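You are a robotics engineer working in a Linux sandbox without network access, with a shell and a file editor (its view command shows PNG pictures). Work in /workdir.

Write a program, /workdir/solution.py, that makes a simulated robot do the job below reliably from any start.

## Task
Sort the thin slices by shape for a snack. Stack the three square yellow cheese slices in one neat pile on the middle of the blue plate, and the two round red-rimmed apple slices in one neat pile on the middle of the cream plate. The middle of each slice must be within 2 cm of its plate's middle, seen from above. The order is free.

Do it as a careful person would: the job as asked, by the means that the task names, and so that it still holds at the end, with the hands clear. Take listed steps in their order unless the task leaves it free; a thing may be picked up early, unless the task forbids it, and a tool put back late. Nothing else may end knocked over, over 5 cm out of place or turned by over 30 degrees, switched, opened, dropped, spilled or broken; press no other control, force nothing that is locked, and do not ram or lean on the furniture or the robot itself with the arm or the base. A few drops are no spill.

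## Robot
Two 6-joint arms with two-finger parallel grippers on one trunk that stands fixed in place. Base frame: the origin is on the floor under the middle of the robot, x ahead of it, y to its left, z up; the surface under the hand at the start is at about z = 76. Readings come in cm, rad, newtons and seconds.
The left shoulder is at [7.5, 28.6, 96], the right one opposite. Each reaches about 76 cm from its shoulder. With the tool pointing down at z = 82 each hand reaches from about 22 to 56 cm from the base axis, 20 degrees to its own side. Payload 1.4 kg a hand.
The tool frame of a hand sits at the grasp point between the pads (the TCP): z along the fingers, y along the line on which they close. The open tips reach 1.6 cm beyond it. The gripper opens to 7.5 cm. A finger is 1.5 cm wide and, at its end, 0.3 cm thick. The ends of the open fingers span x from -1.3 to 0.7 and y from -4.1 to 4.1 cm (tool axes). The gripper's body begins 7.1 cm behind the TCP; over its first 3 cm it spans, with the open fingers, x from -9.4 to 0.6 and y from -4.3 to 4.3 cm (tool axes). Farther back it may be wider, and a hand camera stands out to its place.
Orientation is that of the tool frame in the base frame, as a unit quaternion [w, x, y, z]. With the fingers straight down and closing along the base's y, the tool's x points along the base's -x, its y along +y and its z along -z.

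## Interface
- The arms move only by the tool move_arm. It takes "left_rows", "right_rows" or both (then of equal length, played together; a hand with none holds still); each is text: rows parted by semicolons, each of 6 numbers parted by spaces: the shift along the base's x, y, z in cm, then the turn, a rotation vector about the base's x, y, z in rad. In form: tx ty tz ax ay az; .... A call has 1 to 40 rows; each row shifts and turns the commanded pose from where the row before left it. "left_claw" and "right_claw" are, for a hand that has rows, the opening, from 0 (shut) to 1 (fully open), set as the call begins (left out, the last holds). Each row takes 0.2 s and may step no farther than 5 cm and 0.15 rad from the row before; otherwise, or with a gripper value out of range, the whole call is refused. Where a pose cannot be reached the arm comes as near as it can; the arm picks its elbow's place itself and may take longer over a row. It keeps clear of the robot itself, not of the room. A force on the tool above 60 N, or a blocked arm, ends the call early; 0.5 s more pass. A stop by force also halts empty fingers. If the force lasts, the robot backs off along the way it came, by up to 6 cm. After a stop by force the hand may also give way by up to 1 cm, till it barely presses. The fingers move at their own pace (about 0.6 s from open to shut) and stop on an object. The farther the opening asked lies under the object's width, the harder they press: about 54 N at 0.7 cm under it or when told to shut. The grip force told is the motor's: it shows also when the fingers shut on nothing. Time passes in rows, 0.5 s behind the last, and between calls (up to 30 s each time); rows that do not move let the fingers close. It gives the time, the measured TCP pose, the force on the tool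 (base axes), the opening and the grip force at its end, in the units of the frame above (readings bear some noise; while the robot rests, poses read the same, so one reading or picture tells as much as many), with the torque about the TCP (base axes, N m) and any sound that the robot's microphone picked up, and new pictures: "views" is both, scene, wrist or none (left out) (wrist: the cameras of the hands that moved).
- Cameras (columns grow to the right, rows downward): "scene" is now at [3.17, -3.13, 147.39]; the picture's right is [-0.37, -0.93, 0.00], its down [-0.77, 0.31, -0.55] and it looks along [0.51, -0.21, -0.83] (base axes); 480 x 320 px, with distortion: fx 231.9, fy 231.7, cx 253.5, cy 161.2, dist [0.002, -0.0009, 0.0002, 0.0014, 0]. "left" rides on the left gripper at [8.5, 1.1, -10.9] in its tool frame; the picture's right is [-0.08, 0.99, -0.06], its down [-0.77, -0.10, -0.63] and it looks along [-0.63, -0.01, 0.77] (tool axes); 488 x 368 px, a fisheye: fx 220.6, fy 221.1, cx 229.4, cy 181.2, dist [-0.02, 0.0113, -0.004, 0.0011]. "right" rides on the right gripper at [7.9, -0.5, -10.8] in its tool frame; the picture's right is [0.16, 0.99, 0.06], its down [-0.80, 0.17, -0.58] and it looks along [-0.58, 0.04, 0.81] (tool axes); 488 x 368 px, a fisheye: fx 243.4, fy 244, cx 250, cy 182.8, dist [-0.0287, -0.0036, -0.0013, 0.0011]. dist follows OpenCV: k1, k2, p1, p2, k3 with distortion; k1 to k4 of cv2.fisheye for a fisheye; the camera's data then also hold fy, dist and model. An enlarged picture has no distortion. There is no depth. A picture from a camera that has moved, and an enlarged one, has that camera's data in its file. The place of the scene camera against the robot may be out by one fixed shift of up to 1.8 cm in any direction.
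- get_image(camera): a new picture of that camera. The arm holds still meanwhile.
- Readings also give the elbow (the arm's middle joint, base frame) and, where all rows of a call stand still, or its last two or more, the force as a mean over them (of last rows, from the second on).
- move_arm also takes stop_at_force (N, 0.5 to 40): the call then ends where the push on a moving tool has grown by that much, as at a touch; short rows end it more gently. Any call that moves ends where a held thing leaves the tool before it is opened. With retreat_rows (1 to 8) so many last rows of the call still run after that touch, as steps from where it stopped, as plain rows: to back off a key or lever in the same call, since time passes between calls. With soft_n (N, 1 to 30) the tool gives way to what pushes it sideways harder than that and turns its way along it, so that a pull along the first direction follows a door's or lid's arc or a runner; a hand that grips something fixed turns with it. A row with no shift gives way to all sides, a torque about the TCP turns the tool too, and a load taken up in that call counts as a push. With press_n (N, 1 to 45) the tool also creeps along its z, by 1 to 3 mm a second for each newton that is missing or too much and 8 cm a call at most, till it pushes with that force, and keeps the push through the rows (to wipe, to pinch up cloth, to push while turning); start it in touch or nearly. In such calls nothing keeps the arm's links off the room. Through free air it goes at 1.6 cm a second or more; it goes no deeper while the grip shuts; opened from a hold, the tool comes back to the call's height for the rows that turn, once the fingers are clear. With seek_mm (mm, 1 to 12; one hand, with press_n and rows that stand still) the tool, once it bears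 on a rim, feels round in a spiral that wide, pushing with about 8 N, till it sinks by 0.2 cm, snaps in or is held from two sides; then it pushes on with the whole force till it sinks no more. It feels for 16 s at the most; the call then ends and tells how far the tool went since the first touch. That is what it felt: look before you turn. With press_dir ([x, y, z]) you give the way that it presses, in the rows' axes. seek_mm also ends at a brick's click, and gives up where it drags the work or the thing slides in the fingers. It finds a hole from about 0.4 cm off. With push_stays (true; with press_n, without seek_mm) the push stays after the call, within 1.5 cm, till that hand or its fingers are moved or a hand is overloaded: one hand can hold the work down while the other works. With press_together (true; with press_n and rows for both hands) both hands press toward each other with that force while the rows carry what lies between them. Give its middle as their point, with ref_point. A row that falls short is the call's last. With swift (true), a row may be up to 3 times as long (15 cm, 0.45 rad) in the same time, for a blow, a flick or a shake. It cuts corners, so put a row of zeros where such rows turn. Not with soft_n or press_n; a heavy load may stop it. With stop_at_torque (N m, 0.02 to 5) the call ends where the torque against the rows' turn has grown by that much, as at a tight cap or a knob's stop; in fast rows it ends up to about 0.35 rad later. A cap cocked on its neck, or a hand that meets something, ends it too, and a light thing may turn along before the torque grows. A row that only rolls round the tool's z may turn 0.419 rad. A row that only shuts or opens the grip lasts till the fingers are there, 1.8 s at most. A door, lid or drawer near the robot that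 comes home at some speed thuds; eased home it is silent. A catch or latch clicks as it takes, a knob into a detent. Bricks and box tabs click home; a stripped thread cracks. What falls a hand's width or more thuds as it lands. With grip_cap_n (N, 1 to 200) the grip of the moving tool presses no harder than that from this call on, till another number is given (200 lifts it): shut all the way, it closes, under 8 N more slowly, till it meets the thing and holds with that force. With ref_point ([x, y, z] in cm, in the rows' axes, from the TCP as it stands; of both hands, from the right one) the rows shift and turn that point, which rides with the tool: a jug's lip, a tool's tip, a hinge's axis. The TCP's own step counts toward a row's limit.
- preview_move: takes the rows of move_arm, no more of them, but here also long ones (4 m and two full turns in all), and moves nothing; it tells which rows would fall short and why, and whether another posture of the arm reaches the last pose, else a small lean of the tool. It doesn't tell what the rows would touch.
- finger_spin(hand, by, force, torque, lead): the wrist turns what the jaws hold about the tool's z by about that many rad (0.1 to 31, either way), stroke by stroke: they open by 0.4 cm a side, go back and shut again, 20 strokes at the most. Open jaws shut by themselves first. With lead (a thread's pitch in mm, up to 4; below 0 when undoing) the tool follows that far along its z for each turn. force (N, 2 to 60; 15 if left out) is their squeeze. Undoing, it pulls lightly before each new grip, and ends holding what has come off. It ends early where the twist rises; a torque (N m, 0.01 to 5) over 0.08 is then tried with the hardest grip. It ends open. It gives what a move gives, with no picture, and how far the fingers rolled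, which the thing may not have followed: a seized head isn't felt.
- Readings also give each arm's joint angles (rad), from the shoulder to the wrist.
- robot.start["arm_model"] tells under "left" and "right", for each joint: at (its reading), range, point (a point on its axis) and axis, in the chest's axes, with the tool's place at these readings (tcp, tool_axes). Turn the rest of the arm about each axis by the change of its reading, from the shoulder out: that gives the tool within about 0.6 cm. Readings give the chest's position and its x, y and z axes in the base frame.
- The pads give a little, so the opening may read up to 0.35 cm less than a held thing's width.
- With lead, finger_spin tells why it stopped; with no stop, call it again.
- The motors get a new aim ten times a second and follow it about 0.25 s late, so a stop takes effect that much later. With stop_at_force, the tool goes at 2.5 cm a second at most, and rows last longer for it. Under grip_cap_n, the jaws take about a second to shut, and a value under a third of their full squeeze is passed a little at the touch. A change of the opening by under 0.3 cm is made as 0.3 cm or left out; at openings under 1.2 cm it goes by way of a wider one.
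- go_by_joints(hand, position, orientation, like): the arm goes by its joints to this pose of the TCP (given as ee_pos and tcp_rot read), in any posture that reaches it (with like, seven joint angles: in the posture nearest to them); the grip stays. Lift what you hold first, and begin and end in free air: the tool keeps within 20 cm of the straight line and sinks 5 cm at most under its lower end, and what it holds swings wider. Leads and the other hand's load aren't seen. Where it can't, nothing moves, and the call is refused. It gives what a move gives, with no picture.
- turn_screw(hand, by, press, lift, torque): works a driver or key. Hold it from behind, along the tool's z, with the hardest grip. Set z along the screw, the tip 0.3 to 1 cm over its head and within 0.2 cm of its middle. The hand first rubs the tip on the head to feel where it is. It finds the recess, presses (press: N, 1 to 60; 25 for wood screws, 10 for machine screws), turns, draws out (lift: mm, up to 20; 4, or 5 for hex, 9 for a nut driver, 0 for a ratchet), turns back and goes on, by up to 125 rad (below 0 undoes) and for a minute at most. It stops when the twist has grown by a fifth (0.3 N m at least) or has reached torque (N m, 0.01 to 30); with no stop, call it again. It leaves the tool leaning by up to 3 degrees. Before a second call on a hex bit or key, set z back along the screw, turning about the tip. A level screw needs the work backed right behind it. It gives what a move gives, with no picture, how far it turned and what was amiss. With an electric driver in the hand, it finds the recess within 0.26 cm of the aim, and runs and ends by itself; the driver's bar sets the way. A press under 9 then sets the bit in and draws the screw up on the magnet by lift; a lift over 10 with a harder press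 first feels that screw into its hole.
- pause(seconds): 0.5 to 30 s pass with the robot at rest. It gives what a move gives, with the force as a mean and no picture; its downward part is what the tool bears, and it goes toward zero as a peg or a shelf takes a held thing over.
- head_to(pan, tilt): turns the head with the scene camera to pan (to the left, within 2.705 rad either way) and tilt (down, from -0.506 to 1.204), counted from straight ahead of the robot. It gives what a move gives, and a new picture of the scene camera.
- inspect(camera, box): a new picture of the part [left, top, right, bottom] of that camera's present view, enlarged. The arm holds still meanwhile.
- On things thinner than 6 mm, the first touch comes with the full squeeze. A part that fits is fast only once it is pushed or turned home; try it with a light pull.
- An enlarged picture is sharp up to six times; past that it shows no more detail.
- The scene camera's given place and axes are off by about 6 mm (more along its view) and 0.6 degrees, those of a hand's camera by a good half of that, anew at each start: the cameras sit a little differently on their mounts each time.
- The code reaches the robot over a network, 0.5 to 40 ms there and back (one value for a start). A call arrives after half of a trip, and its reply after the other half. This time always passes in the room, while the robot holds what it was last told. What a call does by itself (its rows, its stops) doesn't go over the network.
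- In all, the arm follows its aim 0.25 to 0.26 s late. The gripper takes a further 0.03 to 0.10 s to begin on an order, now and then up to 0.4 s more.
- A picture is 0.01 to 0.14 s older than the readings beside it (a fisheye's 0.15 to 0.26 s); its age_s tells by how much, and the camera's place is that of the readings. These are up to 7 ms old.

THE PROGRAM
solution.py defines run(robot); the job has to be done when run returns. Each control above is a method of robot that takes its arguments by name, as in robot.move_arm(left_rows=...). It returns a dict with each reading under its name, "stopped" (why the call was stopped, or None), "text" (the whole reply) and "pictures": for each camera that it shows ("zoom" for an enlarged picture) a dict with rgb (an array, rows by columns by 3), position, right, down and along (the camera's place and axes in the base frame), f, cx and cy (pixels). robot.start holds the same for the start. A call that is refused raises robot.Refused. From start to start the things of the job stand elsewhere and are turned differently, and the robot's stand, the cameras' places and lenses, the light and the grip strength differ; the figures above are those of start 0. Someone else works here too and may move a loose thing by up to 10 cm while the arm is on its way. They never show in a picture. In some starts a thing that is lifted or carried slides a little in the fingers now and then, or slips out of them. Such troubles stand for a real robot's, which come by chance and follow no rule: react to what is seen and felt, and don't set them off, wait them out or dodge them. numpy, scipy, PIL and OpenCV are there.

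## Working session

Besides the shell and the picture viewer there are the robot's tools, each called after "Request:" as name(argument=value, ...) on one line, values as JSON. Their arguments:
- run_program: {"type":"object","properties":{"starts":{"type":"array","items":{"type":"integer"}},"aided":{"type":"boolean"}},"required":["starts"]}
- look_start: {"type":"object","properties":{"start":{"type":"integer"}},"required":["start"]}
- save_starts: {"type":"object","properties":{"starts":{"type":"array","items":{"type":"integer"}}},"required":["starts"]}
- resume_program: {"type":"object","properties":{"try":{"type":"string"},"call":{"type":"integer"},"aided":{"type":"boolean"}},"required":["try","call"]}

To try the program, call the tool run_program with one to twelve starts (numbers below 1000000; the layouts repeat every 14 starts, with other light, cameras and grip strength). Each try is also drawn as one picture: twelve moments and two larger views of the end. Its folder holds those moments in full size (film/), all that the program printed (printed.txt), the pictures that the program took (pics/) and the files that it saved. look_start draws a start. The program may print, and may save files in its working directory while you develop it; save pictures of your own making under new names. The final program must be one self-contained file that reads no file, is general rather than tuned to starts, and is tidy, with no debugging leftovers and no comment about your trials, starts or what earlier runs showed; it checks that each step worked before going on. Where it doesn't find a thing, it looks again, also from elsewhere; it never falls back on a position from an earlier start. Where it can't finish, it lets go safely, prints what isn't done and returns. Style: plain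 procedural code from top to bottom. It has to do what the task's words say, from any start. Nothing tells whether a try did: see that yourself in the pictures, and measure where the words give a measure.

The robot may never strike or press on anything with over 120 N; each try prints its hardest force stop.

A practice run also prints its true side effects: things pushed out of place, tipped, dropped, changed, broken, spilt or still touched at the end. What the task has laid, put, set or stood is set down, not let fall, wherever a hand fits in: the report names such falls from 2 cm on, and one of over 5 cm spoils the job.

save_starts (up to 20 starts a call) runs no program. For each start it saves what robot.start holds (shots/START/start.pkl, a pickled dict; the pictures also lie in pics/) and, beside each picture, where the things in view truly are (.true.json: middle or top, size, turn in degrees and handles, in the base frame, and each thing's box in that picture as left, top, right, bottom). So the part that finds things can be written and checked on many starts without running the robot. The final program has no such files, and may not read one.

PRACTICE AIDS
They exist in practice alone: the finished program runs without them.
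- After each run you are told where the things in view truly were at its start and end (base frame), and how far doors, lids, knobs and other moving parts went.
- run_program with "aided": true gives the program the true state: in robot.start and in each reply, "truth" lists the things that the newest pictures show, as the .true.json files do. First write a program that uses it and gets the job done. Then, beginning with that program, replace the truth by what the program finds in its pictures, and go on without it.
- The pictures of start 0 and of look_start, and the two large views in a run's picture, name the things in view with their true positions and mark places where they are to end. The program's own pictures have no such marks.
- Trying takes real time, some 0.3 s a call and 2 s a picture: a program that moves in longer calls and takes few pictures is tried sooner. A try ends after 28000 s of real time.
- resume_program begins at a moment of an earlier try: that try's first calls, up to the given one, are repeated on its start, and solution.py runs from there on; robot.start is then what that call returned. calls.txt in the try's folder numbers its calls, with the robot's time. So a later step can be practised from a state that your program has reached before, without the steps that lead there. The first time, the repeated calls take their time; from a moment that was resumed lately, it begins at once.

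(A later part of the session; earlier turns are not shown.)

View /workdir/o2.png

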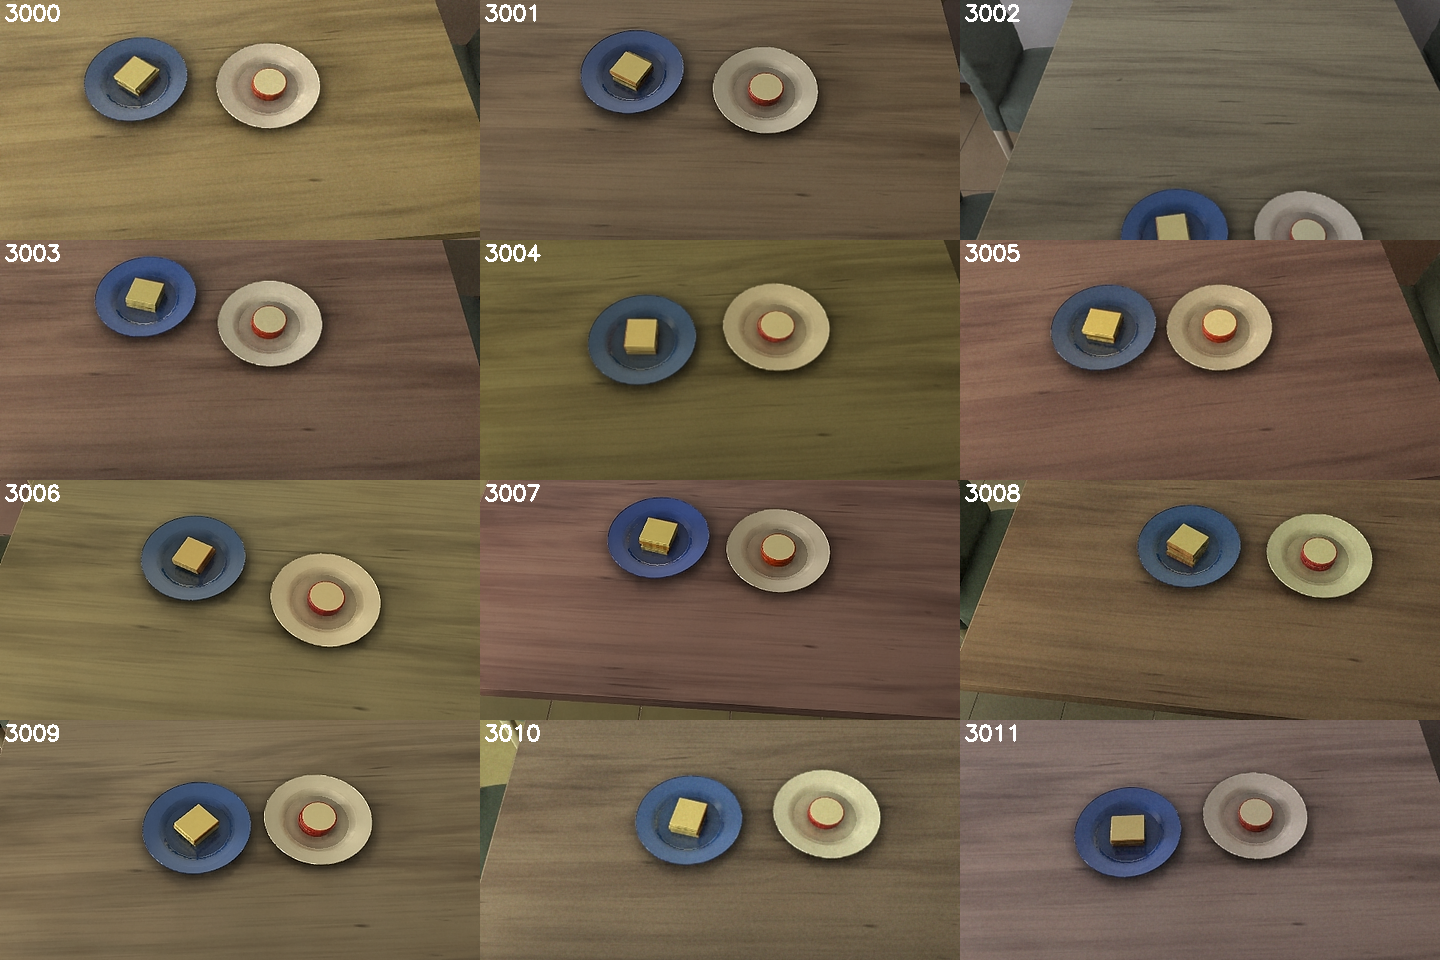

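View /workdir/runs/030_start3010/film.png

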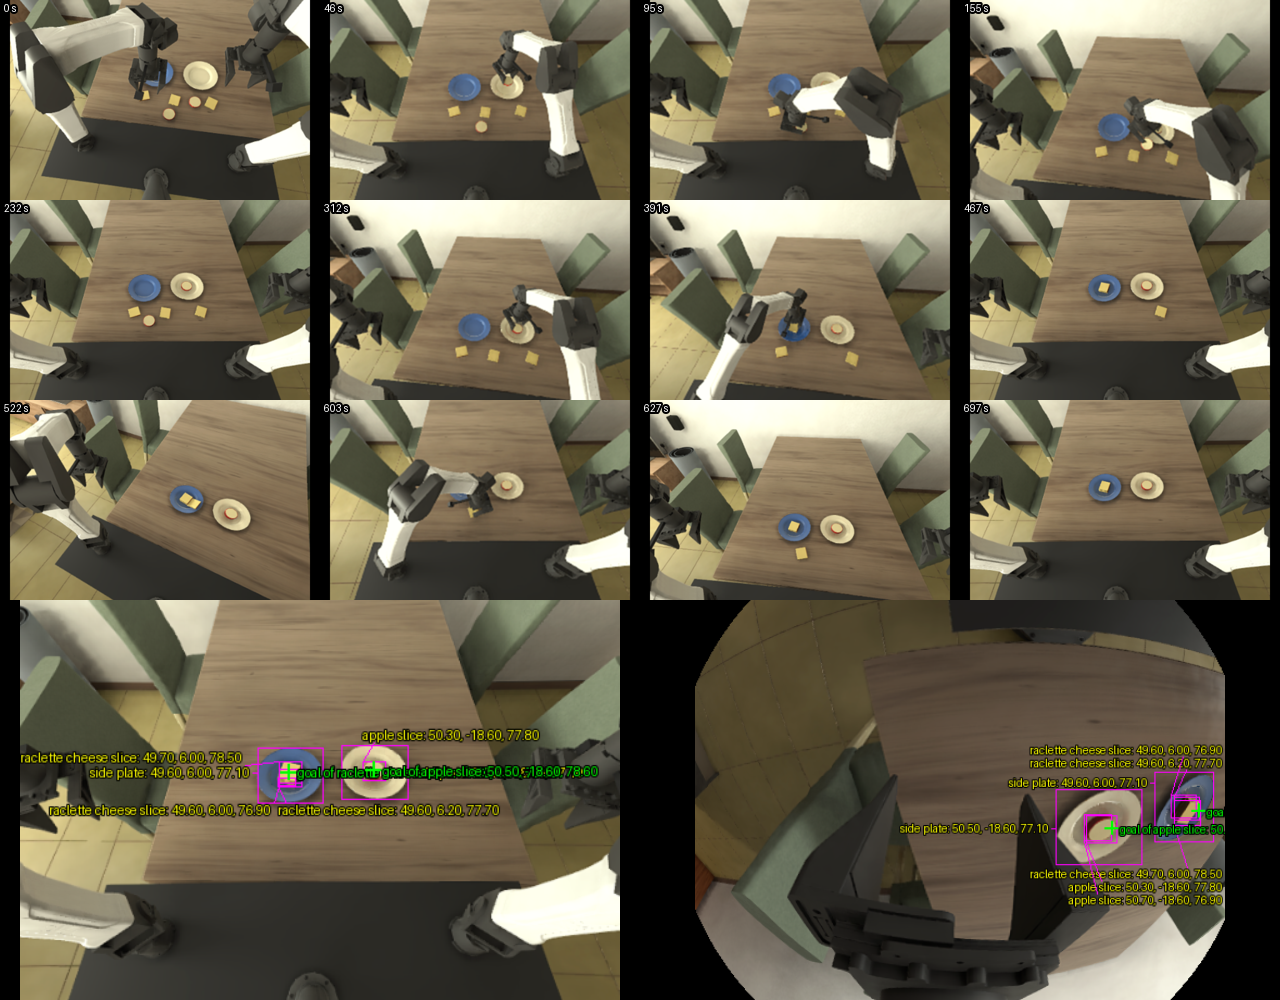

